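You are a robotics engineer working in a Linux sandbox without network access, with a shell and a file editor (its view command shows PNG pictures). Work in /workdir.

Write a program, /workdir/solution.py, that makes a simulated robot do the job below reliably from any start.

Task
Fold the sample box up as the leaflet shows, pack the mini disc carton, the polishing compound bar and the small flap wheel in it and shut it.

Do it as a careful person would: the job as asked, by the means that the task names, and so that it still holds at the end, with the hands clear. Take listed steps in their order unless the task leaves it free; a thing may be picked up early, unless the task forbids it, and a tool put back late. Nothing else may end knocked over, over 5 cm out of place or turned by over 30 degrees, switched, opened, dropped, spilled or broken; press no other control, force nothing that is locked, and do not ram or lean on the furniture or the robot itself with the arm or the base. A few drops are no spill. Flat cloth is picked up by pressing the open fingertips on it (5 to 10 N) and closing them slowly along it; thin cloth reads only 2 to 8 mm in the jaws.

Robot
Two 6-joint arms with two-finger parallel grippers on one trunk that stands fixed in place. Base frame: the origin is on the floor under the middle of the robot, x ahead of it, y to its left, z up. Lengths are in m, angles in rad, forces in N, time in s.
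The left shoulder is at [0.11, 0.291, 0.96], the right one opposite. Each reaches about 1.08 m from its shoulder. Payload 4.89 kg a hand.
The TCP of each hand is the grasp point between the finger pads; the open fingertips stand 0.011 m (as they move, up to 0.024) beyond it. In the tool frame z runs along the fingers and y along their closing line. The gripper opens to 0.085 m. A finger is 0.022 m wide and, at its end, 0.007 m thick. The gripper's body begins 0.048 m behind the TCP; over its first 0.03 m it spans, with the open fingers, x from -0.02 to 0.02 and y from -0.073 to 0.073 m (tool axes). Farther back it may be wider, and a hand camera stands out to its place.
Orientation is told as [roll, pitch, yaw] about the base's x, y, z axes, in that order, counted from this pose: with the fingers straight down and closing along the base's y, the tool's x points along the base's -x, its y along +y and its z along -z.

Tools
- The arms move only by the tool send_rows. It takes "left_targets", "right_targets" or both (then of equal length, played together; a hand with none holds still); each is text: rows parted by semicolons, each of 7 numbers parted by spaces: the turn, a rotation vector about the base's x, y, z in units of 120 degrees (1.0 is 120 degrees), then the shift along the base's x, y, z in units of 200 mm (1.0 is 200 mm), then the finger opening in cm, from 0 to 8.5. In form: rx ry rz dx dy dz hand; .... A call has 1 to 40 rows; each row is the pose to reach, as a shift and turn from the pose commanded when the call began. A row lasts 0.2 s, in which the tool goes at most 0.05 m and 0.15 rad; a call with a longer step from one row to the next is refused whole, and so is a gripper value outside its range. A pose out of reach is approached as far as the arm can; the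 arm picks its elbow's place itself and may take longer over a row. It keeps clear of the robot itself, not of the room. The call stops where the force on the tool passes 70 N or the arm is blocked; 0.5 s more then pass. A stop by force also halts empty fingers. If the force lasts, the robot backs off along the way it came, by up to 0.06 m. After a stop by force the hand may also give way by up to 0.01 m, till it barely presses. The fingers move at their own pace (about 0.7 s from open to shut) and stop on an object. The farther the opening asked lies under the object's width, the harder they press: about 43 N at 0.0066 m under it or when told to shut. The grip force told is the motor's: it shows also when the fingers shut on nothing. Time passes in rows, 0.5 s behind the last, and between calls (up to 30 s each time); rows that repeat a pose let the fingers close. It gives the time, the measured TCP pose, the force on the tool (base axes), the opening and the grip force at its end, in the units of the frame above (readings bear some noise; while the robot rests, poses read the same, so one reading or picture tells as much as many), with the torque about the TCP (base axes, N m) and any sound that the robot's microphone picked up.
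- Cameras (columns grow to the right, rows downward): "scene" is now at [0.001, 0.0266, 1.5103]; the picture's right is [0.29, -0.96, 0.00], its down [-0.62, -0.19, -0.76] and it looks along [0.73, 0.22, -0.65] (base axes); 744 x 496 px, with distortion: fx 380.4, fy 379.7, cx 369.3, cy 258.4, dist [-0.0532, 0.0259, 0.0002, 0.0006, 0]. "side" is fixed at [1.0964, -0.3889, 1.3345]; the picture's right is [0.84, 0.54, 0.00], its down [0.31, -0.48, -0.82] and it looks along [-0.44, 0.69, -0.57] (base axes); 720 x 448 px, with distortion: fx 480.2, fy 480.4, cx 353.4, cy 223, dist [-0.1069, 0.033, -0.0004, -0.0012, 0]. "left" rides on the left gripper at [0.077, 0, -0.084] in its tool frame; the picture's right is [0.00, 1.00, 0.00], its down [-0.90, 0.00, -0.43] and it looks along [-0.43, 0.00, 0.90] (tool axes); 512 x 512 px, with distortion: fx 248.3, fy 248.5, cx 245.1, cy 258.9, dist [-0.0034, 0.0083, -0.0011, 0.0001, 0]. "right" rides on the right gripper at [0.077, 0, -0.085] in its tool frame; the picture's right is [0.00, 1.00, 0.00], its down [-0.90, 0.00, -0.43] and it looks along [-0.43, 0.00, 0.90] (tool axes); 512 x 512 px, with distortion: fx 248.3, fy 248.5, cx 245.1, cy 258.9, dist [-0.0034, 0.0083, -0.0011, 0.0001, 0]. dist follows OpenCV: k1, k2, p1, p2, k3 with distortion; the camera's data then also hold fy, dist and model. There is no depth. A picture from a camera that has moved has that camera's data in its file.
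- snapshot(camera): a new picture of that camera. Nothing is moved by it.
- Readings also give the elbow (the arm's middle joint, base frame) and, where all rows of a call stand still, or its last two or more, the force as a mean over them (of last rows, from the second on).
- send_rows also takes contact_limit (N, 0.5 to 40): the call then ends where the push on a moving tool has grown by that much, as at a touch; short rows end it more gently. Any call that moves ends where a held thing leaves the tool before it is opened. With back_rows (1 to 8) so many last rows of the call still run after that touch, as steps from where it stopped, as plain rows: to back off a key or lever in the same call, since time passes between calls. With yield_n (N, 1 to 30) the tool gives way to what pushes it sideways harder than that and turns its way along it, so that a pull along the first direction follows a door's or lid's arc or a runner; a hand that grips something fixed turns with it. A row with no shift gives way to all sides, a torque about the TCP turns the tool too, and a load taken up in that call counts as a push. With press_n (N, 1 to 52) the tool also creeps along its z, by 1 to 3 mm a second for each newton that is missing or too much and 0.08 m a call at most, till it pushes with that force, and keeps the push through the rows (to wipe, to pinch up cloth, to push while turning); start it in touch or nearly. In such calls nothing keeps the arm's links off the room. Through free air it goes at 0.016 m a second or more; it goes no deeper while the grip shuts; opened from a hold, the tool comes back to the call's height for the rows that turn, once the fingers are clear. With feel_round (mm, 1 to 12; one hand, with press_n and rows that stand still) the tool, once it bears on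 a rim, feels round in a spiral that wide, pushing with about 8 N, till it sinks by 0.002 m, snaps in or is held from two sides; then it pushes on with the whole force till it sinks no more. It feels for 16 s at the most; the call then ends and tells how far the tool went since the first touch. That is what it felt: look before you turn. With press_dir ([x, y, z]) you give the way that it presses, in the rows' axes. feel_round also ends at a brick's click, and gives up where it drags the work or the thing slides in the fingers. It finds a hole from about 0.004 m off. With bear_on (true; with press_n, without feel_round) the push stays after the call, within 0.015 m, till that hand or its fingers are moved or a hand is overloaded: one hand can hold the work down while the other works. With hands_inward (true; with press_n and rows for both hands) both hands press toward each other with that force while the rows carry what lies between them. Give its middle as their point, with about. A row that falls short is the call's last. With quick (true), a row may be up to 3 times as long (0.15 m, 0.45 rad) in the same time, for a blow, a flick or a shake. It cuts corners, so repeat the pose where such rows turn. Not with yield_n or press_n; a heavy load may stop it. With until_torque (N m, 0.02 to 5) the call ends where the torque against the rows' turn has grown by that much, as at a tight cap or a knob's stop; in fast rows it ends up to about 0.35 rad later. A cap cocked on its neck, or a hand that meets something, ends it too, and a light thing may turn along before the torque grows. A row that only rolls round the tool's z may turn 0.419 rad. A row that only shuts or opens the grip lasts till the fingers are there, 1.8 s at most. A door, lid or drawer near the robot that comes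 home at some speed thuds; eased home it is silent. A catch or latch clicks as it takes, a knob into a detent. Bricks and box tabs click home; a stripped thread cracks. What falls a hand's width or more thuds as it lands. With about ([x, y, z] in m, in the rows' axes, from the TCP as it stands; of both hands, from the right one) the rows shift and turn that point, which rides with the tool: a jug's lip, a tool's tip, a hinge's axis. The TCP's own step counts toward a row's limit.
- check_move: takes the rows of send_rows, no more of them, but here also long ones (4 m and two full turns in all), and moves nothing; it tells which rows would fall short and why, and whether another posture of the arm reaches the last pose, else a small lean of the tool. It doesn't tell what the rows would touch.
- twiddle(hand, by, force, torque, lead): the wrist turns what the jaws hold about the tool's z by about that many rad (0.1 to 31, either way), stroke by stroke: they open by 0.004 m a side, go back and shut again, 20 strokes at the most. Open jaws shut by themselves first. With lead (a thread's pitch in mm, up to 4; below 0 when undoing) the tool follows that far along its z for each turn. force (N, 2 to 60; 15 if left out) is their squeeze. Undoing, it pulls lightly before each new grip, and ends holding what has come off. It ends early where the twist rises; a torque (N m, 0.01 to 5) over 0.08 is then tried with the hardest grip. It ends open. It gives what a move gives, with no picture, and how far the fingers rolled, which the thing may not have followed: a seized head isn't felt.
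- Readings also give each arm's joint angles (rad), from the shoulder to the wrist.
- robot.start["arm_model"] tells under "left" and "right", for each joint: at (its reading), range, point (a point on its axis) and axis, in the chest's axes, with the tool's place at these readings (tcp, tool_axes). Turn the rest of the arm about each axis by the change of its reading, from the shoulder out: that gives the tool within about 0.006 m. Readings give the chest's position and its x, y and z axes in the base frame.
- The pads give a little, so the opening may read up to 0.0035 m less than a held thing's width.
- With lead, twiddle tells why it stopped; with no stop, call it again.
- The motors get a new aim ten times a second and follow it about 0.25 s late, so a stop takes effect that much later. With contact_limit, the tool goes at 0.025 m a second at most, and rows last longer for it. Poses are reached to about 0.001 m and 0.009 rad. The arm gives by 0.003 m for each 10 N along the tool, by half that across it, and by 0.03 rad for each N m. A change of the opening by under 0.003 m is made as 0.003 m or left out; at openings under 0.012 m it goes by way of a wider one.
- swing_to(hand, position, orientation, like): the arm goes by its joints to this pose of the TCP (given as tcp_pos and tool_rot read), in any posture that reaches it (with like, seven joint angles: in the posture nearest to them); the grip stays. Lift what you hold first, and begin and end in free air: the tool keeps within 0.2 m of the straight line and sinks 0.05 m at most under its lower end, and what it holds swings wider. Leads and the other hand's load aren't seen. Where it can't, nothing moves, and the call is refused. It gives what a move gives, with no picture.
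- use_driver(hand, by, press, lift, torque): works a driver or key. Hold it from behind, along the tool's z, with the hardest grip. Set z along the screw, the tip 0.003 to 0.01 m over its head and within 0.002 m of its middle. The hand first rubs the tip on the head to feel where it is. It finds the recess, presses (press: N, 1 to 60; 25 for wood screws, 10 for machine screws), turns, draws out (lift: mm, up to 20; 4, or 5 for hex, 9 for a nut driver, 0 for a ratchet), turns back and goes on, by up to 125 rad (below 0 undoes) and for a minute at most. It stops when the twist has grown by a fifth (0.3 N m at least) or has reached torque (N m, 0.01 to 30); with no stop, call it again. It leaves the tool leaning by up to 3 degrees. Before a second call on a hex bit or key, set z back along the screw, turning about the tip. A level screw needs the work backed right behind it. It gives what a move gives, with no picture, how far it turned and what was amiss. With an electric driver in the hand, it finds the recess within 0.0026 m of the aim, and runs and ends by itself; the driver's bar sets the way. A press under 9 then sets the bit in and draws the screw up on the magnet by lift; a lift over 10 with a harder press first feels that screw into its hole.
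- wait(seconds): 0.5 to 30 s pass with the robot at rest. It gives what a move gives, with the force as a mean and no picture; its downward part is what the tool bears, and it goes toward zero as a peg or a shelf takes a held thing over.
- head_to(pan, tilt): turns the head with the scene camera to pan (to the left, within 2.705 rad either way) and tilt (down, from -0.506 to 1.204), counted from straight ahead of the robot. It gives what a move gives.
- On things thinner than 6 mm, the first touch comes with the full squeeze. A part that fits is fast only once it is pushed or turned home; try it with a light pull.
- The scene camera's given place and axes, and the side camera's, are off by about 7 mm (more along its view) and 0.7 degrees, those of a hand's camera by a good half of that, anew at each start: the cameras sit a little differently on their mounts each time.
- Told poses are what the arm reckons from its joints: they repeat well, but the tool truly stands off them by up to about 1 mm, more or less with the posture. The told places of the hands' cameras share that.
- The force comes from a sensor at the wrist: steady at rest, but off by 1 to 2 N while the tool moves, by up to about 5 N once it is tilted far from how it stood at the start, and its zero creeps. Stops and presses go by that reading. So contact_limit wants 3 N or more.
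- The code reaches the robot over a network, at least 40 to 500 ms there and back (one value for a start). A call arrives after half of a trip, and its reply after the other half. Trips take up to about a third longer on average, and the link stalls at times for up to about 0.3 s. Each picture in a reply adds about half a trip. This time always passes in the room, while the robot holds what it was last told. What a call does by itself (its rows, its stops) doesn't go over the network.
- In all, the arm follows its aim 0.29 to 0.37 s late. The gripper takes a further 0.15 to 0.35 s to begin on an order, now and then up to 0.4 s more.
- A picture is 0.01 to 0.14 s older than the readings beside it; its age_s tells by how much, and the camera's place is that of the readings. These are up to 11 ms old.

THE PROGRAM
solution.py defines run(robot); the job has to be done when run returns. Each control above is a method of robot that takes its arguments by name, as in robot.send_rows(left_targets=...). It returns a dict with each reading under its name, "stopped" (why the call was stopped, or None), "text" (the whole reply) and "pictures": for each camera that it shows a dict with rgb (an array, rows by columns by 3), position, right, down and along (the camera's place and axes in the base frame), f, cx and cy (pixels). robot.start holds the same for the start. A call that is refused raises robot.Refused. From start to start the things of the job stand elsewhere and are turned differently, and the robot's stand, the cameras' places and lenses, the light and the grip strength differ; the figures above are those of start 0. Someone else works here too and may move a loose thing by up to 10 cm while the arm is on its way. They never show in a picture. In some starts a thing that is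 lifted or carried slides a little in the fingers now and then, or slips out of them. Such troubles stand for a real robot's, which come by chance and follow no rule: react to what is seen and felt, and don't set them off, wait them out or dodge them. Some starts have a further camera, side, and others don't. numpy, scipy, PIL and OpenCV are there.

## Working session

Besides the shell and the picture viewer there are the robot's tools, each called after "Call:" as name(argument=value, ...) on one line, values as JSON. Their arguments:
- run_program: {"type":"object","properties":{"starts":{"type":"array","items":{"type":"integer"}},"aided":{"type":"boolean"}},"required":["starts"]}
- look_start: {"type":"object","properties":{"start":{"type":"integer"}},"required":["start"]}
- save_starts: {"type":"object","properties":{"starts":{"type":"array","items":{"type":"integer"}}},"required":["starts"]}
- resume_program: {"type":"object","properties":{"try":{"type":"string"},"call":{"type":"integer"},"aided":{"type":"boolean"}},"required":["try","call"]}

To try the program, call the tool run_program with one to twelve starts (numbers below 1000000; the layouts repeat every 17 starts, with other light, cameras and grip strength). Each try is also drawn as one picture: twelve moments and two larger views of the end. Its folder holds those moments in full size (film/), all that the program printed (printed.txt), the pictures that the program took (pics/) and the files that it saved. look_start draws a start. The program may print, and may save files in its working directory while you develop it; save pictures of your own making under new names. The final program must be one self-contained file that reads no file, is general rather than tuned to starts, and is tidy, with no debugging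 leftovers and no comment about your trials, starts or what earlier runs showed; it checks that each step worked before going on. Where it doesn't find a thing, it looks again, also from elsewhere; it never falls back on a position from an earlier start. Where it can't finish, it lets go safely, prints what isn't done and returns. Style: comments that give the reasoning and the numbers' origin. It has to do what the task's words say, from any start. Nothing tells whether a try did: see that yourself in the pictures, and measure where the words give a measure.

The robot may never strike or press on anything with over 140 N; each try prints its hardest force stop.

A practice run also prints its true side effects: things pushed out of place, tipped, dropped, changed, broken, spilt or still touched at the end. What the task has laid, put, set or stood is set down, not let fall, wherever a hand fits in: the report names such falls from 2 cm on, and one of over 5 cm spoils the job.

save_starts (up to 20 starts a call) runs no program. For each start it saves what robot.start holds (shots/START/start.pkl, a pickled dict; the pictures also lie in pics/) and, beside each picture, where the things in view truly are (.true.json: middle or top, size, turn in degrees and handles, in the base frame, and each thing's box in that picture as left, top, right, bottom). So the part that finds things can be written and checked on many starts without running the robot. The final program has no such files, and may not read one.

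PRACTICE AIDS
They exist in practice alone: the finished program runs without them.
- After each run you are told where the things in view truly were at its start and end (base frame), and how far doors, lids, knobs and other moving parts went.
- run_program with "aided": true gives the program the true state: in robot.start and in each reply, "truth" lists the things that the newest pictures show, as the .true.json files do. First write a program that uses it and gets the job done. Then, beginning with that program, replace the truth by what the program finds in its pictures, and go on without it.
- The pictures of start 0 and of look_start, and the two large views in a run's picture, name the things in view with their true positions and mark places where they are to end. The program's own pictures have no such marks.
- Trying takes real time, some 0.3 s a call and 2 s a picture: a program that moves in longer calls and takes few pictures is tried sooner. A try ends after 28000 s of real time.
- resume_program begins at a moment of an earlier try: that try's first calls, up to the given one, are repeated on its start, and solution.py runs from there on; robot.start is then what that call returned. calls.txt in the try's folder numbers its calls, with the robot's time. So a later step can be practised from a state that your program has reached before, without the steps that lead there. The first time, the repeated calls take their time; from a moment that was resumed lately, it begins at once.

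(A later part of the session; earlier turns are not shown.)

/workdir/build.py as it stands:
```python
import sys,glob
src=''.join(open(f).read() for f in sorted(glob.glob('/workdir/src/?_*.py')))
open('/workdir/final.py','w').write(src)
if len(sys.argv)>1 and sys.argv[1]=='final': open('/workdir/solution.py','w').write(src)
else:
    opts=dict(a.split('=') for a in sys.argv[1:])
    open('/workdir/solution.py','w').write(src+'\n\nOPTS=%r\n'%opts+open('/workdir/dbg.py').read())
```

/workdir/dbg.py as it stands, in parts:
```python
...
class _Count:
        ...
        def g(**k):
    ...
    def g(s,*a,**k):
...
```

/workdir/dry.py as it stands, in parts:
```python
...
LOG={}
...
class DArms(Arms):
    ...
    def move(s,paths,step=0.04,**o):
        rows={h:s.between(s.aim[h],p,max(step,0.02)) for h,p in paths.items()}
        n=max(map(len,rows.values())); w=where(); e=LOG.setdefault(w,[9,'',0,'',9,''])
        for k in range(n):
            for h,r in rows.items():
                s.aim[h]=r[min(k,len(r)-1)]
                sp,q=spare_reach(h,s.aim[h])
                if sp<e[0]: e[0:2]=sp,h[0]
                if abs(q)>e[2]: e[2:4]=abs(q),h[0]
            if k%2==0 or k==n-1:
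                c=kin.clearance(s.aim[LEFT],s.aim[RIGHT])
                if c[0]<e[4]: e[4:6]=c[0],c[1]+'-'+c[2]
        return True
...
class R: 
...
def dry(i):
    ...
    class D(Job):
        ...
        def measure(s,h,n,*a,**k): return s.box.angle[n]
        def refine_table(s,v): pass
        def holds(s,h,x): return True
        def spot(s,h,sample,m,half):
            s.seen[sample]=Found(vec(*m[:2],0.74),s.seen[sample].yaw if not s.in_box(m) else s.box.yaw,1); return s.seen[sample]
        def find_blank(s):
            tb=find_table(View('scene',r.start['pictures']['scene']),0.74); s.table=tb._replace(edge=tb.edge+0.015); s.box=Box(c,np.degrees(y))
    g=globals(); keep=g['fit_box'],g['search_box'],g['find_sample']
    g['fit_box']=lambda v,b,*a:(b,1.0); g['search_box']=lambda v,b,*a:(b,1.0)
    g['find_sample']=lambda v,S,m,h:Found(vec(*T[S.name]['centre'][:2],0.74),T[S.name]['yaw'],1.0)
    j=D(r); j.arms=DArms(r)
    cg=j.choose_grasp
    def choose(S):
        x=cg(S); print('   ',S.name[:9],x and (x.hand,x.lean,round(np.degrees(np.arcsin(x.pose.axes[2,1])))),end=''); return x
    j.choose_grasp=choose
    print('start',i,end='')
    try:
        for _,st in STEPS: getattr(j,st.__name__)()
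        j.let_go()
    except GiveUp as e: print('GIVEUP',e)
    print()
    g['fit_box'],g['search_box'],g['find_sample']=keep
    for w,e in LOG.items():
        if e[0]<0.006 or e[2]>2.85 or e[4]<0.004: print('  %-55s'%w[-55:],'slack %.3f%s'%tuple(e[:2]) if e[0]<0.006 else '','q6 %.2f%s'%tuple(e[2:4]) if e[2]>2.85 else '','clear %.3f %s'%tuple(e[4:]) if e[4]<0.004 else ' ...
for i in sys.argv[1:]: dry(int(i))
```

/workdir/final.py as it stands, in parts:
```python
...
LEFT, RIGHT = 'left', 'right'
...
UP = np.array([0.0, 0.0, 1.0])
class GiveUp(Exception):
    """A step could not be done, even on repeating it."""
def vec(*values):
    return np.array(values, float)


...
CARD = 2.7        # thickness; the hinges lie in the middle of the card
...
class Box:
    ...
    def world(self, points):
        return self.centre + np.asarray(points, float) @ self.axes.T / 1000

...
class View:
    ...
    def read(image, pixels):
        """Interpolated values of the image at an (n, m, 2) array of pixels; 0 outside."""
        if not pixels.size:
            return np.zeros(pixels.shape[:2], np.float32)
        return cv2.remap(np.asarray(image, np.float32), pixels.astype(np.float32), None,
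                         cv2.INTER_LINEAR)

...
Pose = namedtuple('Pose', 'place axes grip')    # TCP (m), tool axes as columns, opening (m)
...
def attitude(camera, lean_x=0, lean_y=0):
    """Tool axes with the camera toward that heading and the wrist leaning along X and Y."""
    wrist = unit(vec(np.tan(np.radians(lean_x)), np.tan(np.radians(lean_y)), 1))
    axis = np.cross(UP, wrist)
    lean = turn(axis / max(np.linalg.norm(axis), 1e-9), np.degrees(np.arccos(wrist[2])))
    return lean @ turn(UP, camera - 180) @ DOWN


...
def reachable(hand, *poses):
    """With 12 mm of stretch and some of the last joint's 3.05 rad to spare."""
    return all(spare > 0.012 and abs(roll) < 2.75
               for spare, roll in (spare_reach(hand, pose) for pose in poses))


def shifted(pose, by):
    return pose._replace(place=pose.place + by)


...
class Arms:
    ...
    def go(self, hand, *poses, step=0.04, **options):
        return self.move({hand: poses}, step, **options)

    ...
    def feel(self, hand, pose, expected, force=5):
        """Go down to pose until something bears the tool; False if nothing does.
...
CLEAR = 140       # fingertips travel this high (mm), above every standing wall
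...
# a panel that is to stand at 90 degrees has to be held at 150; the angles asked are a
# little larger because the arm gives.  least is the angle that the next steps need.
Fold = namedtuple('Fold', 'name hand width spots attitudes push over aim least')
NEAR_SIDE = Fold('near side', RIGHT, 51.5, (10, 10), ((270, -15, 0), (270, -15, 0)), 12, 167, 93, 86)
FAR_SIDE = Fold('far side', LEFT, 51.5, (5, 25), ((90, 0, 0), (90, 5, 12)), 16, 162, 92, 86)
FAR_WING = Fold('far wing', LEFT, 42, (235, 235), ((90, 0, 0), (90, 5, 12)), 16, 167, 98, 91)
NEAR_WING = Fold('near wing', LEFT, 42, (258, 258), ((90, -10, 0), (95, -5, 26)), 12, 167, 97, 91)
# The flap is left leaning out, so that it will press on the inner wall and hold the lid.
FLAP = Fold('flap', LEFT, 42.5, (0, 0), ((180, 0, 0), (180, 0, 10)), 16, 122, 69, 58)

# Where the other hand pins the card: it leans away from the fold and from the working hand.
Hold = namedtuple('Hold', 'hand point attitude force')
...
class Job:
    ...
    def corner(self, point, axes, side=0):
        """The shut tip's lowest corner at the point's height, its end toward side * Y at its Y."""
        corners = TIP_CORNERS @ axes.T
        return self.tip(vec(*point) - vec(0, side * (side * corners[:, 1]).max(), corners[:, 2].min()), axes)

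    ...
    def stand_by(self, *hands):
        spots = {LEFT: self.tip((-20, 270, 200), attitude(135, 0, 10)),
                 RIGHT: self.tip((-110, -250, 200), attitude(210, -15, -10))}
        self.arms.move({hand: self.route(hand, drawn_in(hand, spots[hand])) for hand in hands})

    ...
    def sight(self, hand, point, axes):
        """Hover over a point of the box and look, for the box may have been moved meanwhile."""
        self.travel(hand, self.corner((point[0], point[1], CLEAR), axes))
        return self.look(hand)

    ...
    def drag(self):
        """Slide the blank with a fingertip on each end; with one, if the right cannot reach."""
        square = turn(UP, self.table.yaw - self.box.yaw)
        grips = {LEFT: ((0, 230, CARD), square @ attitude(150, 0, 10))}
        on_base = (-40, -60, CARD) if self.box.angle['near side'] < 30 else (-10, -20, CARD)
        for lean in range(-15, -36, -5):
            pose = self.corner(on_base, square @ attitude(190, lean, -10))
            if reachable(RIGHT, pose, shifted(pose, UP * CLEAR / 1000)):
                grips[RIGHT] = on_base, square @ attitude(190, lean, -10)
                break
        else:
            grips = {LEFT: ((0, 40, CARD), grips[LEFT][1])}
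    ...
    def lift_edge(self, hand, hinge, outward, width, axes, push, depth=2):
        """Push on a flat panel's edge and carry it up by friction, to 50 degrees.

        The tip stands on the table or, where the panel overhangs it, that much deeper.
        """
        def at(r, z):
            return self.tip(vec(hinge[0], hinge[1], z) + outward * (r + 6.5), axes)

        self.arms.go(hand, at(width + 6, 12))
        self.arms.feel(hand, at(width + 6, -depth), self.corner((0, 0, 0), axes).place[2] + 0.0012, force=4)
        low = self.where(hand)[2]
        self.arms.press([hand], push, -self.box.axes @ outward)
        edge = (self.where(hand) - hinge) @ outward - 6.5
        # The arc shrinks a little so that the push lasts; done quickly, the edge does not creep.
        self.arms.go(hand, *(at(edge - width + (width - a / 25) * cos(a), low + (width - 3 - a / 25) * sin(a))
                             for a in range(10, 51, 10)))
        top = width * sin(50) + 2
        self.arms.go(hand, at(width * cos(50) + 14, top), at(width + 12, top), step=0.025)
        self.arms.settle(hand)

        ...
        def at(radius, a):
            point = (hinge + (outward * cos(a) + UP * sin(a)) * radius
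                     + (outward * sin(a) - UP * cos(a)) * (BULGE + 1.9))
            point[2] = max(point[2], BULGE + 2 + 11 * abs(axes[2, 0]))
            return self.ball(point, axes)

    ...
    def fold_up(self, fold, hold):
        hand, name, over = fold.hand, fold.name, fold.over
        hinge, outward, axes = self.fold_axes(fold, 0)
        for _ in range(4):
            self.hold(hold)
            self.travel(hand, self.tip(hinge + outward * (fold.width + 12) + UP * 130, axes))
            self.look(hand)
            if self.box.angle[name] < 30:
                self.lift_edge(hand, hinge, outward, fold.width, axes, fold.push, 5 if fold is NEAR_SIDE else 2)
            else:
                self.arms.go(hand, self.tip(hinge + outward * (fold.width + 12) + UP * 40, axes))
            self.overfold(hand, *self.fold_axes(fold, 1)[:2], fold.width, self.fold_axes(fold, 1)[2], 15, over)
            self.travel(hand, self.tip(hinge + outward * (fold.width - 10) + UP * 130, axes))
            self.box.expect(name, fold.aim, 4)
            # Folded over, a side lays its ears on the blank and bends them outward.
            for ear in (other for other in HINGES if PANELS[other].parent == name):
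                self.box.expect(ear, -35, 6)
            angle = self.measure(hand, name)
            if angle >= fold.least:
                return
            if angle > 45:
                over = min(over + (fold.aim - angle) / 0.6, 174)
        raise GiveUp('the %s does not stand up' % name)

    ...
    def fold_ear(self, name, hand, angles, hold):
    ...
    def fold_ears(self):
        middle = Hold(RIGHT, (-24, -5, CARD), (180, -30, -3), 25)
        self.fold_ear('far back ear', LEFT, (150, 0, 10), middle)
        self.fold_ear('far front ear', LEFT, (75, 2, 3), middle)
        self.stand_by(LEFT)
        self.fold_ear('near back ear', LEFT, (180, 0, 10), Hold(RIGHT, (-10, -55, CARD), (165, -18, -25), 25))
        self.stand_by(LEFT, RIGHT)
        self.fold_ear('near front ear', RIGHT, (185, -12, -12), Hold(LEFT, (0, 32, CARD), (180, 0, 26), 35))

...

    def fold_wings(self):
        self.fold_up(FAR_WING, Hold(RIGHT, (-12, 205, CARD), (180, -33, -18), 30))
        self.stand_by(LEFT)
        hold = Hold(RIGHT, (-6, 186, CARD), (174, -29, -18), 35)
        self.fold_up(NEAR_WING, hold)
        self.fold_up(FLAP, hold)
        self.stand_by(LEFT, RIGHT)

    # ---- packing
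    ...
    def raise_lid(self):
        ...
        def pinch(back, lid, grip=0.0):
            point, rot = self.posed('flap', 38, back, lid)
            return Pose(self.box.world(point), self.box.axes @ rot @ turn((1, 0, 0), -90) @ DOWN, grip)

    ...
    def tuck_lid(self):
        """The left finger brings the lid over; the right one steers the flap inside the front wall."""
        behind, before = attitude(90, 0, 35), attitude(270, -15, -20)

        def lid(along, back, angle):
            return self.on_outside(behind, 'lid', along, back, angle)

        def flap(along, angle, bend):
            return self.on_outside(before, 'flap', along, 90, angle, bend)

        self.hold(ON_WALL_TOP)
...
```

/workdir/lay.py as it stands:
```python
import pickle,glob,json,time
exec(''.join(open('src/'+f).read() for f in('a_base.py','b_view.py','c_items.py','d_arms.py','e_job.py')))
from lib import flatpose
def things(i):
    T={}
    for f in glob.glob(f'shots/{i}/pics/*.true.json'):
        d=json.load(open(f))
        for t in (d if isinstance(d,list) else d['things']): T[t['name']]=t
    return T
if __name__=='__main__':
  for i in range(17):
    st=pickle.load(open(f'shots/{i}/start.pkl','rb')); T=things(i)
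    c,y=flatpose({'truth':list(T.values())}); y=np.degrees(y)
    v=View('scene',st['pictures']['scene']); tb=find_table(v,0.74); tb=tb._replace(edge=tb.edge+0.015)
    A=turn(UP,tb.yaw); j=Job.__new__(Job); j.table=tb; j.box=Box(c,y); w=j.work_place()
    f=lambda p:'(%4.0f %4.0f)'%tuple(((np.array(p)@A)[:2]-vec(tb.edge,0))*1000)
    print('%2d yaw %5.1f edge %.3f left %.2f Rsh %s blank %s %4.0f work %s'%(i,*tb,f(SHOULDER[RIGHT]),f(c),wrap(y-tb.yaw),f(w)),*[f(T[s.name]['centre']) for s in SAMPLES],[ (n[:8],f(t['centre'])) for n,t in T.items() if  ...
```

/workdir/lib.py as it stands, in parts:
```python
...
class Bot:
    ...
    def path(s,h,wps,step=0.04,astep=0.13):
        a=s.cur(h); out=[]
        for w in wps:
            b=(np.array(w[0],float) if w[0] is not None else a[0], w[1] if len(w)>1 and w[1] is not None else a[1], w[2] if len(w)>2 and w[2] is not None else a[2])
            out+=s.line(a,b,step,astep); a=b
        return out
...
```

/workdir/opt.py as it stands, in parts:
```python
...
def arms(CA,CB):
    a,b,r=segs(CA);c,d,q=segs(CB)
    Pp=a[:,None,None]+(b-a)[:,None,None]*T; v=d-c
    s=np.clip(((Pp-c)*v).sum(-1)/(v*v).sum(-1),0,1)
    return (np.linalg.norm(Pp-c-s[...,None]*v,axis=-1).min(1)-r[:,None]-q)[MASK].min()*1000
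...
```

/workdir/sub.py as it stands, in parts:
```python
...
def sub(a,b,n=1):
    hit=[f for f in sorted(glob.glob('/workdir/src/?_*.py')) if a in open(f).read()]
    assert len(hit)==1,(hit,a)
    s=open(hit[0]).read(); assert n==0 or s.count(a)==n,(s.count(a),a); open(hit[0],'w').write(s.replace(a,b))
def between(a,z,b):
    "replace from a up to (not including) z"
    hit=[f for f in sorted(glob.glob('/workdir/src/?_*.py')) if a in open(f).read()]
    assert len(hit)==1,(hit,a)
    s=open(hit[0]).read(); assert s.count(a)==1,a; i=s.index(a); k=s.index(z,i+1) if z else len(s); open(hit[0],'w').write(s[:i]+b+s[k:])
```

```bash
cd /workdir; cat sub.py; cat > /tmp/e1.py <<'EOF'
import sys; sys.path.insert(0,'/workdir')
from sub import *
sub("""# little larger because the arm gives.  least is the angle that the next steps need.
Fold = namedtuple('Fold', 'name hand width spots attitudes push over aim least')
NEAR_SIDE = Fold('near side', RIGHT, 51.5, (10, 10), ((270, -15, 0), (270, -15, 0)), 12, 167, 93, 86)
FAR_SIDE = Fold('far side', LEFT, 51.5, (5, 25), ((90, 0, 0), (90, 5, 12)), 16, 162, 92, 86)
FAR_WING = Fold('far wing', LEFT, 42, (235, 235), ((90, 0, 0), (90, 5, 12)), 16, 167, 98, 91)
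NEAR_WING = Fold('near wing', LEFT, 42, (258, 258), ((90, -10, 0), (95, -5, 26)), 12, 167, 97, 91)
# The flap is left leaning out, so that it will press on the inner wall and hold the lid.
FLAP = Fold('flap', LEFT, 42.5, (0, 0), ((180, 0, 0), (180, 0, 10)), 16, 122, 69, 58)
""","""# little larger because the arm gives.  least is the angle that the next steps need.
Fold = namedtuple('Fold', 'name hand width spots attitudes depth push over aim least')
NEAR_SIDE = Fold('near side', RIGHT, 51.5, (10, 10), ((270, -15, 0), (270, -15, 0)), 5, 12, 167, 93, 86)
FAR_SIDE = Fold('far side', LEFT, 51.5, (5, 25), ((90, 0, 0), (90, 5, 12)), 2, 16, 162, 92, 86)
NEAR_WING = Fold('near wing', RIGHT, 42, (205, 205), ((270, -19, -17), (270, -19, -17)), 8, 10, 167, 97, 91)
FAR_WING = Fold('far wing', LEFT, 42, (235, 235), ((90, 0, 0), (90, 5, 12)), 2, 16, 167, 98, 91)
# The flap is left leaning out, so that it will press on the inner wall and hold the lid.
FLAP = Fold('flap', LEFT, 42.5, (0, 0), ((180, 0, 0), (180, 0, 10)), 2, 16, 122, 69, 58)
""")
sub("fold.push, 5 if fold is NEAR_SIDE else 2)","fold.push, fold.depth)")
sub("""        self.arms.go(hand, at(width + 6, 12))
        self.arms.feel(hand, at(width + 6, -depth),""","""        self.arms.go(hand, at(width + 8, 12))
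        self.arms.feel(hand, at(width + 8, -depth),""")
between("    def fold_wings(self):","        self.fold_up(FLAP, hold)\n","""    def fold_wings(self):
        self.fold_up(NEAR_WING, Hold(LEFT, (17, 285, CARD), (157, 12, 25), 35))
        self.stand_by(RIGHT)
        self.stand_by(LEFT)
        hold = Hold(RIGHT, (-12, 205, CARD), (180, -33, -18), 35)
        self.fold_up(FAR_WING, hold)
        self.fold_up(FLAP, hold)
""")
EOF
echo
```

```text
import glob
def sub(a,b,n=1):
    hit=[f for f in sorted(glob.glob('/workdir/src/?_*.py')) if a in open(f).read()]
    assert len(hit)==1,(hit,a)
    s=open(hit[0]).read(); assert n==0 or s.count(a)==n,(s.count(a),a); open(hit[0],'w').write(s.replace(a,b))
def between(a,z,b):
    "replace from a up to (not including) z"
    hit=[f for f in sorted(glob.glob('/workdir/src/?_*.py')) if a in open(f).read()]
    assert len(hit)==1,(hit,a)
    s=open(hit[0]).read(); assert s.count(a)==1,a; i=s.index(a); k=s.index(z,i+1) if z else len(s); open(hit[0],'w').write(s[:i]+b+s[k:])
```

```bash
cd /workdir; cat opt4.py; cat geo.py | head -80; cat kin.py
```

```text
import geo,opt,numpy as np,sys
from geo import *
from opt import *
import pickle,final as F
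from lay import things
L={}
for i in(0,7,10,13):
    st=pickle.load(open(f'shots/{i}/start.pkl','rb'))
    tb=F.find_table(F.View('scene',st['pictures']['scene']),0.74); tb=tb._replace(edge=tb.edge+0.015)
    j=F.Job.__new__(F.Job); j.table=tb; j.box=F.Box((0,0,0.74),0); w=j.work_place(); L[i]=Lay((w+F.turn(F.UP,tb.yaw)@V(0,-float(sys.argv[2])/1000*(tb.yaw>20),0))[:2],tb.yaw)
LAY.clear(); LAY.update(L)
A0={'nside':90,'fside':90,'nfe':90,'nbe':90,'ffe':90,'fbe':90,'front':90,'top':90,'inner':90,'fwing':98}
def make(x):
    y,c,lx,ly,hx,hy,hc,hlx,hly=x
    return 'left',foldW('nwing',(-87,y),(-1,0),42,F.attitude(c,lx,ly),A0,160),('right',tcp((hx,hy,5),F.attitude(hc,hlx,hly)),F.attitude(hc,hlx,hly),0),('nwing',)

def make2(x):
    y,c,lx,ly,hx,hy,hc,hlx,hly=x
    return 'right',foldW('nwing',(-87,y),(-1,0),42,F.attitude(c,lx,ly),A0,160),('left',tcp((hx,hy,5),F.attitude(hc,hlx,hly)),F.attitude(hc,hlx,hly),0),('nwing',)

def make3(x):
    y,lx,ly,hx,hy,hc,hlx,hly=x
    return make2((y,270,lx,ly,hx,hy,hc,hlx,hly))
if __name__=='__main__':
  if sys.argv[1]=='a': search('a',make3,(205,-30,-20,-25,150,0,-5,-10),(250,-5,0,60,290,180,35,40),n=1000,seed=1)
  if sys.argv[1]=='b': search('b',make3,(205,-22,-5,-25,150,0,-5,-10),(250,-5,0,60,290,180,35,40),n=1000,seed=1)
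  if sys.argv[1]=='c':
    for x in eval(sys.argv[3]): print(x,{k:round(v) for k,v in terms(*make2(x)).items()})
import numpy as np
from lib import *
import kin
from fold import orient,V
# name: parent, hinge point, outward direction, outline
def rect(x0,x1,y0,y1): return [(x0,y0),(x1,y0),(x1,y1),(x0,y1)]
P={'base':(None,None,None,rect(-91.5,91.5,-86.5,86.5)),
 'front':('base',(0,-86.5),(0,-1),rect(-92.5,92.5,-137.7,-86.5)),
 'top':('front',(0,-137.7),(0,-1),rect(-91,91,-144.3,-137.7)),
 'inner':('top',(0,-144.3),(0,-1),rect(-88,88,-195,-144.3)),
 'back':('base',(0,86.5),(0,1),rect(-91,91,86.5,137.7)),
 'lid':('back',(0,137.7),(0,1),rect(-87,87,137.7,300.5)),
 'flap':('lid',(0,300.5),(0,1),[(-82,300.5),(82,300.5),(70,343),(-70,343)])}
for s,n in((-1,'n'),(1,'f')):
    P[n+'side']=('base',(s*91.5,0),(s,0),rect(s*91.5,s*143,-83,83))
    P[n+'fe']=(n+'side',(0,-83),(0,-1),rect(s*94.5,s*141,-143,-83))
    P[n+'be']=(n+'side',(0,83),(0,1),rect(s*94.5,s*141,83,141))
    P[n+'wing']=('lid',(s*87,0),(s,0),[(s*87,143),(s*115,160),(s*129,190),(s*129,277),(s*87,293)])
def pose(n,A):
    par,h,u,_=P[n]
    if par is None: return np.eye(3),np.zeros(3)
    R,t=pose(par,A); k=np.cross([*u,0],[0,0,1.]); Q=Rot.from_rotvec(k*D(A.get(n,0))).as_matrix(); h=V(*h,1.4)
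    return R@Q,R@(h-Q@h)+t
def outline(n,step=6):
    o=np.array(P[n][3],float); pts=[]
    for a,b in zip(o,np.roll(o,-1,0)):
        k=int(np.ceil(np.linalg.norm(b-a)/step)); pts+=[a+(b-a)*i/k for i in range(k)]
    pts=np.array(pts); c=pts.mean(0)
    pts=np.vstack([pts,c+(pts[::2]-c)*0.66,c+(pts[::4]-c)*0.33])
    return np.c_[pts,np.full(len(pts),1.4)]
OUT={n:outline(n) for n in P}
def cloud(A,skip=()):
    out=[];names=[]
    for n in P:
        if n in skip: continue
        R,t=pose(n,A); out.append(OUT[n]@R.T+t); names+=[n]*len(OUT[n])
    return np.vstack(out),names
def boxes(g):
    # tool frame mm, lo/hi corners; g mm
    e=reach(g/1000)*1000; B=[]
    for s in(-1,1):
        y=sorted([s*g/2,s*(g/2+12.5)]); B.append((-11,y[0],e-42,11,y[1],e-5))
        y=sorted([s*g/2,s*(g/2+25-g*0.02)]); B.append((-14,y[0],e-55,14,y[1],e-42))
    B.append((-19,-(42+g*.39),-48,19,42+g*.39,e-55 if g<30 else -44))
    B.append((-19,-(63+g*.14),-90,19,63+g*.14,-48))
    B.append((-38,-38,-200,38,38,-80))
    B.append((38,-25,-120,97,25,-76))
    B.append((-57,-25,-126,-35,25,-76))
    return np.array(B,float)
BN='f1 k1 f2 k2 link knuck body cam sbox'.split()
def dist(pts,p,R,g):
    """pts, p in mm same frame"""
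    q=(pts-p)@R; B=boxes(g)
    d=np.maximum(B[None,:,:3]-q[:,None],q[:,None]-B[None,:,3:])
    return np.linalg.norm(np.maximum(d,0),axis=2)+np.minimum(d.max(2),0)
def skin(p,R,g):
    B=boxes(g); t=np.array([(a,b,c) for a in(0,.5,1) for b in(0,.25,.5,.75,1) for c in(0,.33,.66,1)])
    return (B[:,None,:3]+t[None]*(B[:,3:]-B[:,:3])[:,None]).reshape(-1,3)@R.T+p
class Lay:
    def __init__(s,c,yaw): s.c=V(*c,0.74); s.B=rz(D(yaw))
    def w(s,p,R): return s.c+s.B@p/1000,s.B@R
LAY={'near':Lay((0.575+.103,0.12),0),'far':Lay((0.65+.103,0.12),0),'hard':Lay(V(0.06,-0.42)+rz(D(45))[:2,:2]@V(0.872+.103,0.22),45)}
def tcp(tip,O,g=0,back=0): return V(*tip)-O[:,2]*(reach(g/1000)*1000-back)
def armclear(lay,a,b):
    (ha,pa,Ra,ga),(hb,pb,Rb,gb)=a,b
    CA,ja=kin.capsules(ha,*lay.w(pa,Ra),ga/1000); CB,jb=kin.capsules(hb,*lay.w(pb,Rb),gb/1000)
    d=min((kin.segd(a,b,c,d)-r1-r2,kin.NAMES[i],kin.NAMES[j]) for i,(a,b,r1) in enumerate(CA) for j,(c,d,r2) in enumerate(CB) if i>4 or j>4 or (i==3 and j==3))
    d1=dist(skin(pa,Ra,ga),pb,Rb,gb).min(); d2=dist(skin(pb,Rb,gb),pa,Ra,ga).min()
    return min((d[0]*1000,d[1]+'/'+d[2]),(min(d1,d2),'hands'))
def check(tag,worker,holder,skip=()):
    """worker: (hand,[(p,R,g,A)...]); holder (hand,p,R,g)"""
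    h,W=worker; res=[]
    cw=min((lambda d,nm:(d.min(),BN[d.min(0).argmin()]+'/'+nm[d.min(1).argmin()]))(dist(c[0],p,R,g),c[1]) for p,R,g,A in W for c in [cloud(A,skip+('base',))])
    ch=min((lambda d,nm:(d.min(),BN[d.min(0).argmin()]+'/'+nm[d.min(1).argmin()]))(dist(c[0][c[0][:,2]>3],*holder[1:]),np.array(c[1])[c[0][:,2]>3]) for p,R,g,A in W for c in [cloud(A)] if (c[0][:,2]>3).any())
    low=min(skin(p,R,g)[240:,2].min() for p,R,g in [w[:3] for w in W]+[holder[1:]])
    s='%s work %.0f %s hold %.0f %s low %.0f'%(tag,*cw,*ch,low)
    for n,lay in LAY.items():
        a=min(armclear(lay,(h,p,R,g),holder) for p,R,g,A in W)
        J=[kin.ik(h,*lay.w(p,R)) for p,R,g,A in W]; j=kin.ik(holder[0],*lay.w(*holder[1:3]))
        s+='\n    %s arms %.0f %s slackW %.0f slackH %.0f q6 %.1f %.1f'%(n,*a,1000*min(k['slack'] for k in J),1000*j['slack'],max(abs(k['q6']) for k in J),abs(j['q6']))
import numpy as np
from lib import *
BASE={'left':np.array([0.06,0.42,0.96]),'right':np.array([0.06,-0.42,0.96])}
A2,A3,D4,D5,D6=0.425,0.3922,0.1333,0.0997,0.142
def ik(h,p,R):
    """returns dict: stretch (m left), points, q6"""
    s=1 if h=='left' else -1
    z=R[:,2]; w=p-D6*z-0.1*z*0; w=p-(D6+0.0996)*z if False else p-0.242*z
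    v=w-BASE[h]; r=np.hypot(v[0],v[1]); a=np.arctan2(v[1],v[0])+s*np.arcsin(min(1,D4/r))
    e=np.array([np.cos(a),np.sin(a),0]); n=np.array([-np.sin(a),np.cos(a),0])
    k=np.cross(z,n); k/=np.linalg.norm(k)   # wrist1 -> wrist2
    w1=w-D5*k
    d=w1-BASE[h]; u,zz=d@e,d[2]; L=np.hypot(u,zz)
    Lc=min(L,A2+A3-1e-6)
    b=np.arctan2(zz,u)+np.arccos((A2**2+Lc**2-A3**2)/(2*A2*Lc))
    el=BASE[h]+A2*(np.cos(b)*e+np.array([0,0,np.sin(b)]))
    q6=np.arctan2(-R[:,0]@np.cross(z,k),-R[:,0]@k)
    return dict(slack=A2+A3-L,w2=w,w1=w1,f=w1+s*D4*n,el=el,n=s*n,k=k,q6=q6,sh=BASE[h])
def capsules(h,p,R,g=0):
    j=ik(h,p,R); z=R[:,2]; x=R[:,0]; y=R[:,1]; n=j['n']
    wy=0.055+0.15*g
    C=[(p+z*0.012,p-z*0.02,0.014+g/2),(p-z*0.065+y*wy,p-z*0.065-y*wy,0.016),(p-z*0.03,p-z*0.07,0.025+g/2),
       (p-z*0.09,j['w2']-z*0.02,0.042),(p-z*0.095+x*0.078,p-z*0.095-x*0.045,0.026),
       (j['w2'],j['w1'],0.045),(j['w1']-n*0.02,j['f']+n*0.02,0.046),(j['f'],j['el'],0.045),
       (j['el']+n*0.02,j['el']-n*0.16,0.062),(j['el']-n*0.137,j['sh']-n*0.137,0.056)]
    return C,j
NAMES='tip knuckle link body cam w2 w1 fore elbow upper'.split()
def segd(a,b,c,d):
    t=np.linspace(0,1,12)[:,None]; P=a+(b-a)*t; v=d-c
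    s=np.clip((P-c)@v/(v@v),0,1)[:,None]
    return np.linalg.norm(P-c-s*v,axis=1).min()
def clearance(l,r):
    CL,_=capsules('left',*l); CR,_=capsules('right',*r)
    return min((segd(a,b,c,d)-r1-r2,NAMES[i],NAMES[j]) for i,(a,b,r1) in enumerate(CL) for j,(c,d,r2) in enumerate(CR))
if __name__=='__main__':
    for h,p,r,q,el in [('left',[0.5376,0.4616,1.0468],[-0.002,0,0.004],-0.368,[0.044,0.4059,1.3851]),('right',[0.5558,-0.0731,1.0278],[0.002,0,0],0.386,[0.1601,-0.3721,1.37]),('left',[0.8779,-0.1586,0.9991],[-0.003,-0.613,-0.002],0.468,[0.4059,0.197,1.067]),('left',[0.8793,-0.07,1.0003],[0,-0.607,-0.002],0.387,[0.3741,0.256,1.1951])]:
        j=ik(h,np.array(p),rpy2R(r)); print(j['slack'],j['q6'],q,j['el'],el,j['w2'],j['w1'])
    import pickle
    m=pickle.load(open('shots/0/start.pkl','rb'))['arm_model']
    for h in m:
        P=np.array(m[h]['point']);A=np.array(m[h]['axis'])
        def dist(i,j):
            c=np.cross(A[i],A[j]); d=P[j]-P[i]
            return abs(d@c)/np.linalg.norm(c) if np.linalg.norm(c)>0.1 else np.linalg.norm(np.cross(d,A[i]))
        print(dist(1,3),dist(3,4),dist(4,6),(P[6]-P[0])@A[1],m[h]['tcp'][2]-P[5][2])
```

```bash
cd /workdir; python3 - <<'EOF'
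import re
s=open('/tmp/e1.py').read()
s=s[:s.index('between("    def fold_wings')]+'''between("    def fold_wings(self):","        self.fold_up(FLAP, hold)\\n","""    def fold_wings(self):
        self.fold_up(NEAR_WING, Hold(LEFT, (17, 285, CARD), (157, 12, 25), 35))
        self.stand_by(RIGHT)
        self.stand_by(LEFT)
        hold = Hold(RIGHT, (-10, 200, CARD), (178, -31, -18), 35)
        self.fold_up(FAR_WING, hold)
""")
sub(\'\'\'    """With 12 mm of stretch and some of the last joint's 3.05 rad to spare."""
    return all(spare > 0.012 and\'\'\',\'\'\'    """With 12 mm of stretch and some of the last joint's 3.05 rad to spare, and not so
    close to the shoulder (0.205 m) that the arm would meet itself."""
    return all(0.012 < spare < 0.6 and\'\'\')
'''
exec(s)
EOF
python3 build.py >/dev/null
python3 - <<'EOF'
import re
s=open('/workdir/dry.py').read()
s=s.replace("e=LOG.setdefault(w,[9,'',0,'',9,''])","e=LOG.setdefault(w,[9,'',0,'',9,'',0,''])")
s=s.replace("                if abs(q)>e[2]","                if sp>e[6]: e[6:8]=sp,h[0]\n                if abs(q)>e[2]")
s=s.replace("or e[4]<0.004: print(","or e[4]<0.004 or e[6]>0.595: print(")
s=s.replace("'clear %.3f %s'%tuple(e[4:]) if e[4]<0.004 else '')","'clear %.3f %s'%tuple(e[4:6]) if e[4]<0.004 else '','CRAMP %.3f%s'%tuple(e[6:8]) if e[6]>0.595 else '')")
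s=s.replace("""        def spot(s,h,sample,m,half):
            s.seen[sample]=""","""        def spot(s,h,sample,m,half):
            if half==0.1: m=s.box.world((*sample.slot,0))
            s.seen[sample]=""")
s=s.replace("g['fit_box']=lambda","g['read_angle']=lambda *a:(90,1); g['fit_box']=lambda")
s=s.replace("T[S.name]['yaw'],1.0)","T[S.name]['yaw'],1.0*(h!=0.03))")
open('/workdir/dry.py','w').write(s)
EOF
time python3 dry.py 0 7 10 13 2 2>&1 | tail -70
```

```text
start 0    mini disc ('left', 22, 0)    polishing ('left', 22, -5)    small fla ('right', 22, 0)
  fold_ears/fold_ear near back ear                           CRAMP 0.608l
start 7    mini disc ('right', 22, 0)    polishing None    polishing ('left', 15, 0)    small fla None    small fla ('left', 22, 0)
  place_blank/bring_to_edge/drag                             CRAMP 0.611l
  place_blank/bring_to_edge/drag/press                       CRAMP 0.611l
  place_blank/bring_to_edge/drag/stand_by/route              CRAMP 0.603l
  fold_ears/fold_ear near back ear                           CRAMP 0.609l
  fold_wings/fold_up/lift_edge flap                          CRAMP 0.615l
  fold_wings/fold_up/lift_edge/press flap                    CRAMP 0.615l
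  fold_wings/fold_up/overfold flap                           CRAMP 0.621l
  shut/raise_lid                                             CRAMP 0.619l
  shut/tuck_lid                                              CRAMP 0.619l
start 10    mini disc ('left', 15, 0)    polishing ('left', 15, 0)    small fla ('left', 22, 0)
start 13    mini disc ('right', 15, 0)    polishing ('right', 15, 0)    small fla ('right', 15, 0)
start 2    mini disc ('right', 15, 0)    polishing ('right', 15, 0)    small fla ('right', 15, 0)
real	0m21.390s
user	0m21.123s
sys	0m0.329s
```

```bash
cd /workdir; cat opt.py | head -60; nproc
```

```text
from geo import *
import sys
def segs(C): return np.array([c[0] for c in C]),np.array([c[1] for c in C]),np.array([c[2] for c in C])
T=np.linspace(0,1,8)[None,:,None,None]
MASK=np.array([[i>4 or j>4 or (i==3 and j==3) for j in range(10)] for i in range(10)])
def arms(CA,CB):
    a,b,r=segs(CA);c,d,q=segs(CB)
    Pp=a[:,None,None]+(b-a)[:,None,None]*T; v=d-c
    s=np.clip(((Pp-c)*v).sum(-1)/(v*v).sum(-1),0,1)
    return (np.linalg.norm(Pp-c-s[...,None]*v,axis=-1).min(1)-r[:,None]-q)[MASK].min()*1000
CC={}
def cl(A,skip):
    k=(tuple(sorted(A.items())),skip)
    if k not in CC:
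        c,n=cloud(A,skip); CC[k]=c[c[:,2]>3][::2] if (c[:,2]>3).sum()>2 else np.array([[0,0,-500.]])
    return CC[k]
def terms(h,W,Hd,skip):
    t={}
    t['work']=min(dist(cl(A,()),p,R,g)[:,[1,3,4,5,6,7,8]].min()+4 for p,R,g,A in W)
    t['workf']=min(dist(cl(A,skip),p,R,g)[:,[0,2]].min()+6 for p,R,g,A in W)
    t['hold']=min(dist(cl(A,()),*Hd[1:]).min() for p,R,g,A in W)
    sk=skin(*Hd[1:])[::2]
    t['low']=min(skin(p,R,g)[240:,2].min() for p,R,g in [W[0][:3],Hd[1:]])
    t['hands']=min(min(dist(sk,p,R,g).min(),dist(skin(p,R,g)[::2],*Hd[1:]).min()) for p,R,g,A in W)-5
    t['cramp']=t['arms']=t['slackW']=t['slackH']=t['q6']=999
    for n,lay in LAY.items():
        CB,jb=kin.capsules(Hd[0],*lay.w(*Hd[1:3]),0)
        t['slackH']=min(t['slackH'],jb['slack']*1000); t['q6']=min(t['q6'],(2.8-abs(jb['q6']))*100+15)
        for p,R,g,A in W[::2]:
            CA,ja=kin.capsules(h,*lay.w(p,R),g/1000)
            t['cramp']=min(t['cramp'],(0.8172-max(ja['slack'],jb['slack'])-0.2)*1000); t['arms']=min(t['arms'],arms(CA,CB)-10); t['slackW']=min(t['slackW'],ja['slack']*1000); t['q6']=min(t['q6'],(2.8-abs(ja['q6']))*100+15)
    return t
def search(tag,make,lo,hi,n=900,seed=0):
    rng=np.random.default_rng(seed); lo=np.array(lo,float); hi=np.array(hi,float)
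    def f(x):
        t=terms(*make(x)); v=np.array(list(t.values())); return -np.log(np.exp(-np.minimum(v,60)/5).sum())*5,t
    X=[lo+(hi-lo)*rng.random(len(lo)) for _ in range(n//4)]; S=[f(x)[0] for x in X]
    for it in range(n*3//4):
        o=np.argsort(S)[::-1][:12]; a,b,c=rng.choice(o,3,replace=False)
        x=np.clip(X[a]+(X[b]-X[c])*0.6+(hi-lo)*0.04*rng.normal(size=len(lo)),lo,hi); X.append(x); S.append(f(x)[0])
    x=np.round(X[int(np.argmax(S))]); s,t=f(x)
    print(tag,x.astype(int).tolist(),'%.0f'%s,' '.join('%s %.0f'%kv for kv in t.items()),flush=True); return x
S={'nside':75,'fside':75}
E4={**S,'nfe':88,'ffe':88,'nbe':88,'fbe':88}
TRAY={'nside':90,'fside':90,'front':90,'top':90,'inner':90,'nfe':90,'ffe':90,'nbe':88,'fbe':88}
HL=[-60,-65,100,-35,-35]; HH=[60,65,300,15,15]
def H(x,h='right'): return holder(h,x[0],x[1],orient(*x[2:5]))
JOBS={
'nside':(lambda x:('left',foldW('nside',(-91.5,x[1]+x[5]),(-1,0),51.5,orient(90,x[6],x[7]),{},135),H(x),('nside',)),[-60,-40,100,-35,-35,-20,-25,0],[60,40,300,15,15,35,0,25]),
'fside':(lambda x:('left',foldW('fside',(91.5,x[1]+x[5]),(1,0),51.5,orient(90,x[6],x[7]),{'nside':75},135),H(x),('fside',)),[-60,-40,100,-35,-35,-20,0,0],[60,40,300,15,15,35,15,25]),
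'ffe':(lambda x:('left',earW('ffe',1,-1,orient(*x[5:8]),S),H(x),('ffe',)),HL+[30,-15,-15],HH+[230,20,20]),
'nfe':(lambda x:('left',earW('nfe',-1,-1,orient(*x[5:8]),S),H(x),('nfe',)),HL+[30,-15,-15],HH+[230,20,20]),
'nfeR':(lambda x:('right',earW('nfe',-1,-1,orient(*x[5:8]),S),H(x,'left'),('nfe',)),[-60,-65,30,-20,-10,100,-25,-25],[60,65,230,20,30,300,10,10]),
'fbe':(lambda x:('left',earW('fbe',1,1,orient(*x[5:8]),S),H(x),('fbe',)),HL+[30,-15,-15],HH+[230,20,20]),
'nbe':(lambda x:('left',earW('nbe',-1,1,orient(*x[5:8]),S),H(x),('nbe',)),HL+[30,-15,-15],HH+[230,20,20]),
'nwing':(lambda x:('left',foldW('nwing',(-87,x[5]),(-1,0),42,orient(90,x[6],x[7]),TRAY,165),H(x),('nwing',)),[-60,175,100,-35,-35,205,-25,0],[70,240,300,15,15,255,0,25]),
'fwing':(lambda x:('left',foldW('fwing',(87,x[5]),(1,0),42,orient(90,x[6],x[7]),{**TRAY,'nwing':98},165),H(x),('fwing',)),[-60,175,100,-35,-35,205,0,0],[70,240,300,15,15,255,15,25]),
'flap':(lambda x:('left',foldW('flap',(x[5],300.5),(0,1),42.5,orient(180,x[6],x[7]),{**TRAY,'nwing':98,'fwing':98},170),H(x),('flap',)),[-60,185,100,-35,-35,-30,-15,0],[70,240,300,15,15,30,15,20]),
}
if __name__=='__main__':
2
```

```bash
cd /workdir; python3 - <<'EOF'
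from sub import *
sub("FLAP = Fold('flap', LEFT, 42.5, (0, 0),","FLAP = Fold('flap', LEFT, 42.5, (25, 25),")
sub("grips = {LEFT: ((0, 230, CARD), square @ attitude(150, 0, 10))}","grips = {LEFT: ((20, 230, CARD), square @ attitude(150, 0, 10))}")
sub("self.fold_ear('near back ear', LEFT, (180, 0, 10),","self.fold_ear('near back ear', LEFT, (180, 4, 10),")
sub("return Pose(self.box.world(point), self.box.axes @ rot","return Pose(self.box.world(point + vec(25, 0, 0)), self.box.axes @ rot")
sub("behind, before = attitude(90, 0, 35),","behind, before = attitude(90, 6, 35),")
EOF
python3 build.py >/dev/null; time python3 dry.py $(seq 0 16) 2>&1 | tail -70
```

```text
start 0    mini disc ('left', 22, 0)    polishing ('left', 22, -5)    small fla ('right', 22, 0)
start 1    mini disc ('right', 15, 0)    polishing ('right', 15, 0)    small fla ('right', 15, 0)
start 2    mini disc ('right', 15, 0)    polishing ('right', 15, 0)    small fla ('right', 15, 0)
start 3    mini disc ('right', 15, 0)    polishing ('right', 15, 0)    small fla ('right', 15, 0)
start 4    mini disc ('right', 15, 0)    polishing ('right', 15, 0)    small fla ('right', 15, 0)
start 5    mini disc ('right', 15, 0)    polishing ('right', 15, 0)    small fla ('right', 15, 0)
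start 6    mini disc ('right', 15, 0)    polishing ('right', 15, 0)    small fla ('right', 15, 0)
  place_blank/bring_to_edge/drag/sight                    slack 0.005l   
  place_blank/bring_to_edge/drag                          slack 0.006l   
start 7    mini disc ('right', 22, 0)    polishing None    polishing ('left', 15, 0)    small fla None    small fla ('left', 22, 0)
  fold_ears/fold_ear near back ear                           CRAMP 0.596l
start 8    mini disc ('right', 15, 0)    polishing ('right', 15, 0)    small fla ('right', 15, 0)
start 9    mini disc ('right', 15, 0)    polishing ('right', 15, 0)    small fla ('right', 15, 0)
start 10    mini disc ('left', 15, 0)    polishing ('left', 15, 0)    small fla ('left', 22, 0)
start 11    mini disc ('right', 15, 0)    polishing ('right', 15, 0)    small fla ('right', 15, 0)
start 12    mini disc ('right', 15, 0)    polishing ('right', 22, 0)    small fla ('right', 15, 0)
start 13    mini disc ('right', 15, 0)    polishing ('right', 15, 0)    small fla ('right', 15, 0)
start 14    mini disc ('right', 15, 0)    polishing ('right', 15, 0)    small fla ('right', 15, 0)
start 15    mini disc ('right', 15, 0)    polishing ('right', 15, 0)    small fla ('right', 15, 0)
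start 16    mini disc ('right', 15, 0)    polishing ('right', 15, 0)    small fla ('right', 15, 0)
real	1m17.112s
user	1m16.561s
sys	0m0.709s
```

```bash
cd /workdir; python3 - <<'EOF'
from sub import *
between("""        grips = {LEFT: ((20, 230, CARD)""","""        self.sight(LEFT, *grips[LEFT])""","""
        def grip_at(hand, point, camera, leans, lean_y):
            for lean in leans:
                axes = square @ attitude(camera, lean, lean_y)
                pose = self.corner(point, axes)
                if reachable(hand, pose, shifted(pose, UP * CLEAR / 1000)):
                    return {hand: (point, axes)}
            return {}

        on_base = (-40, -60, CARD) if self.box.angle['near side'] < 30 else (-10, -20, CARD)
        grips = grip_at(RIGHT, on_base, 190, range(-15, -36, -5), -10)
        grips = {**grip_at(LEFT, (0, 230 if grips else 40, CARD), 150, range(5, -36, -5), 10), **grips}
        if LEFT not in grips:
            raise GiveUp('the box lies out of reach')
""")
EOF
python3 build.py >/dev/null; python3 dry.py 0 6 7 10 12 2>&1 | tail -70
```

```text
start 0    mini disc ('left', 22, 0)    polishing ('left', 22, -5)    small fla ('right', 22, 0)
start 6    mini disc ('right', 15, 0)    polishing ('right', 15, 0)    small fla ('right', 15, 0)
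start 7    mini disc ('right', 22, 0)    polishing None    polishing ('left', 15, 0)    small fla None    small fla ('left', 22, 0)
  fold_ears/fold_ear near back ear                           CRAMP 0.596l
start 10    mini disc ('left', 15, 0)    polishing ('left', 15, 0)    small fla ('left', 22, 0)
start 12    mini disc ('right', 15, 0)    polishing ('right', 22, 0)    small fla ('right', 15, 0)
```

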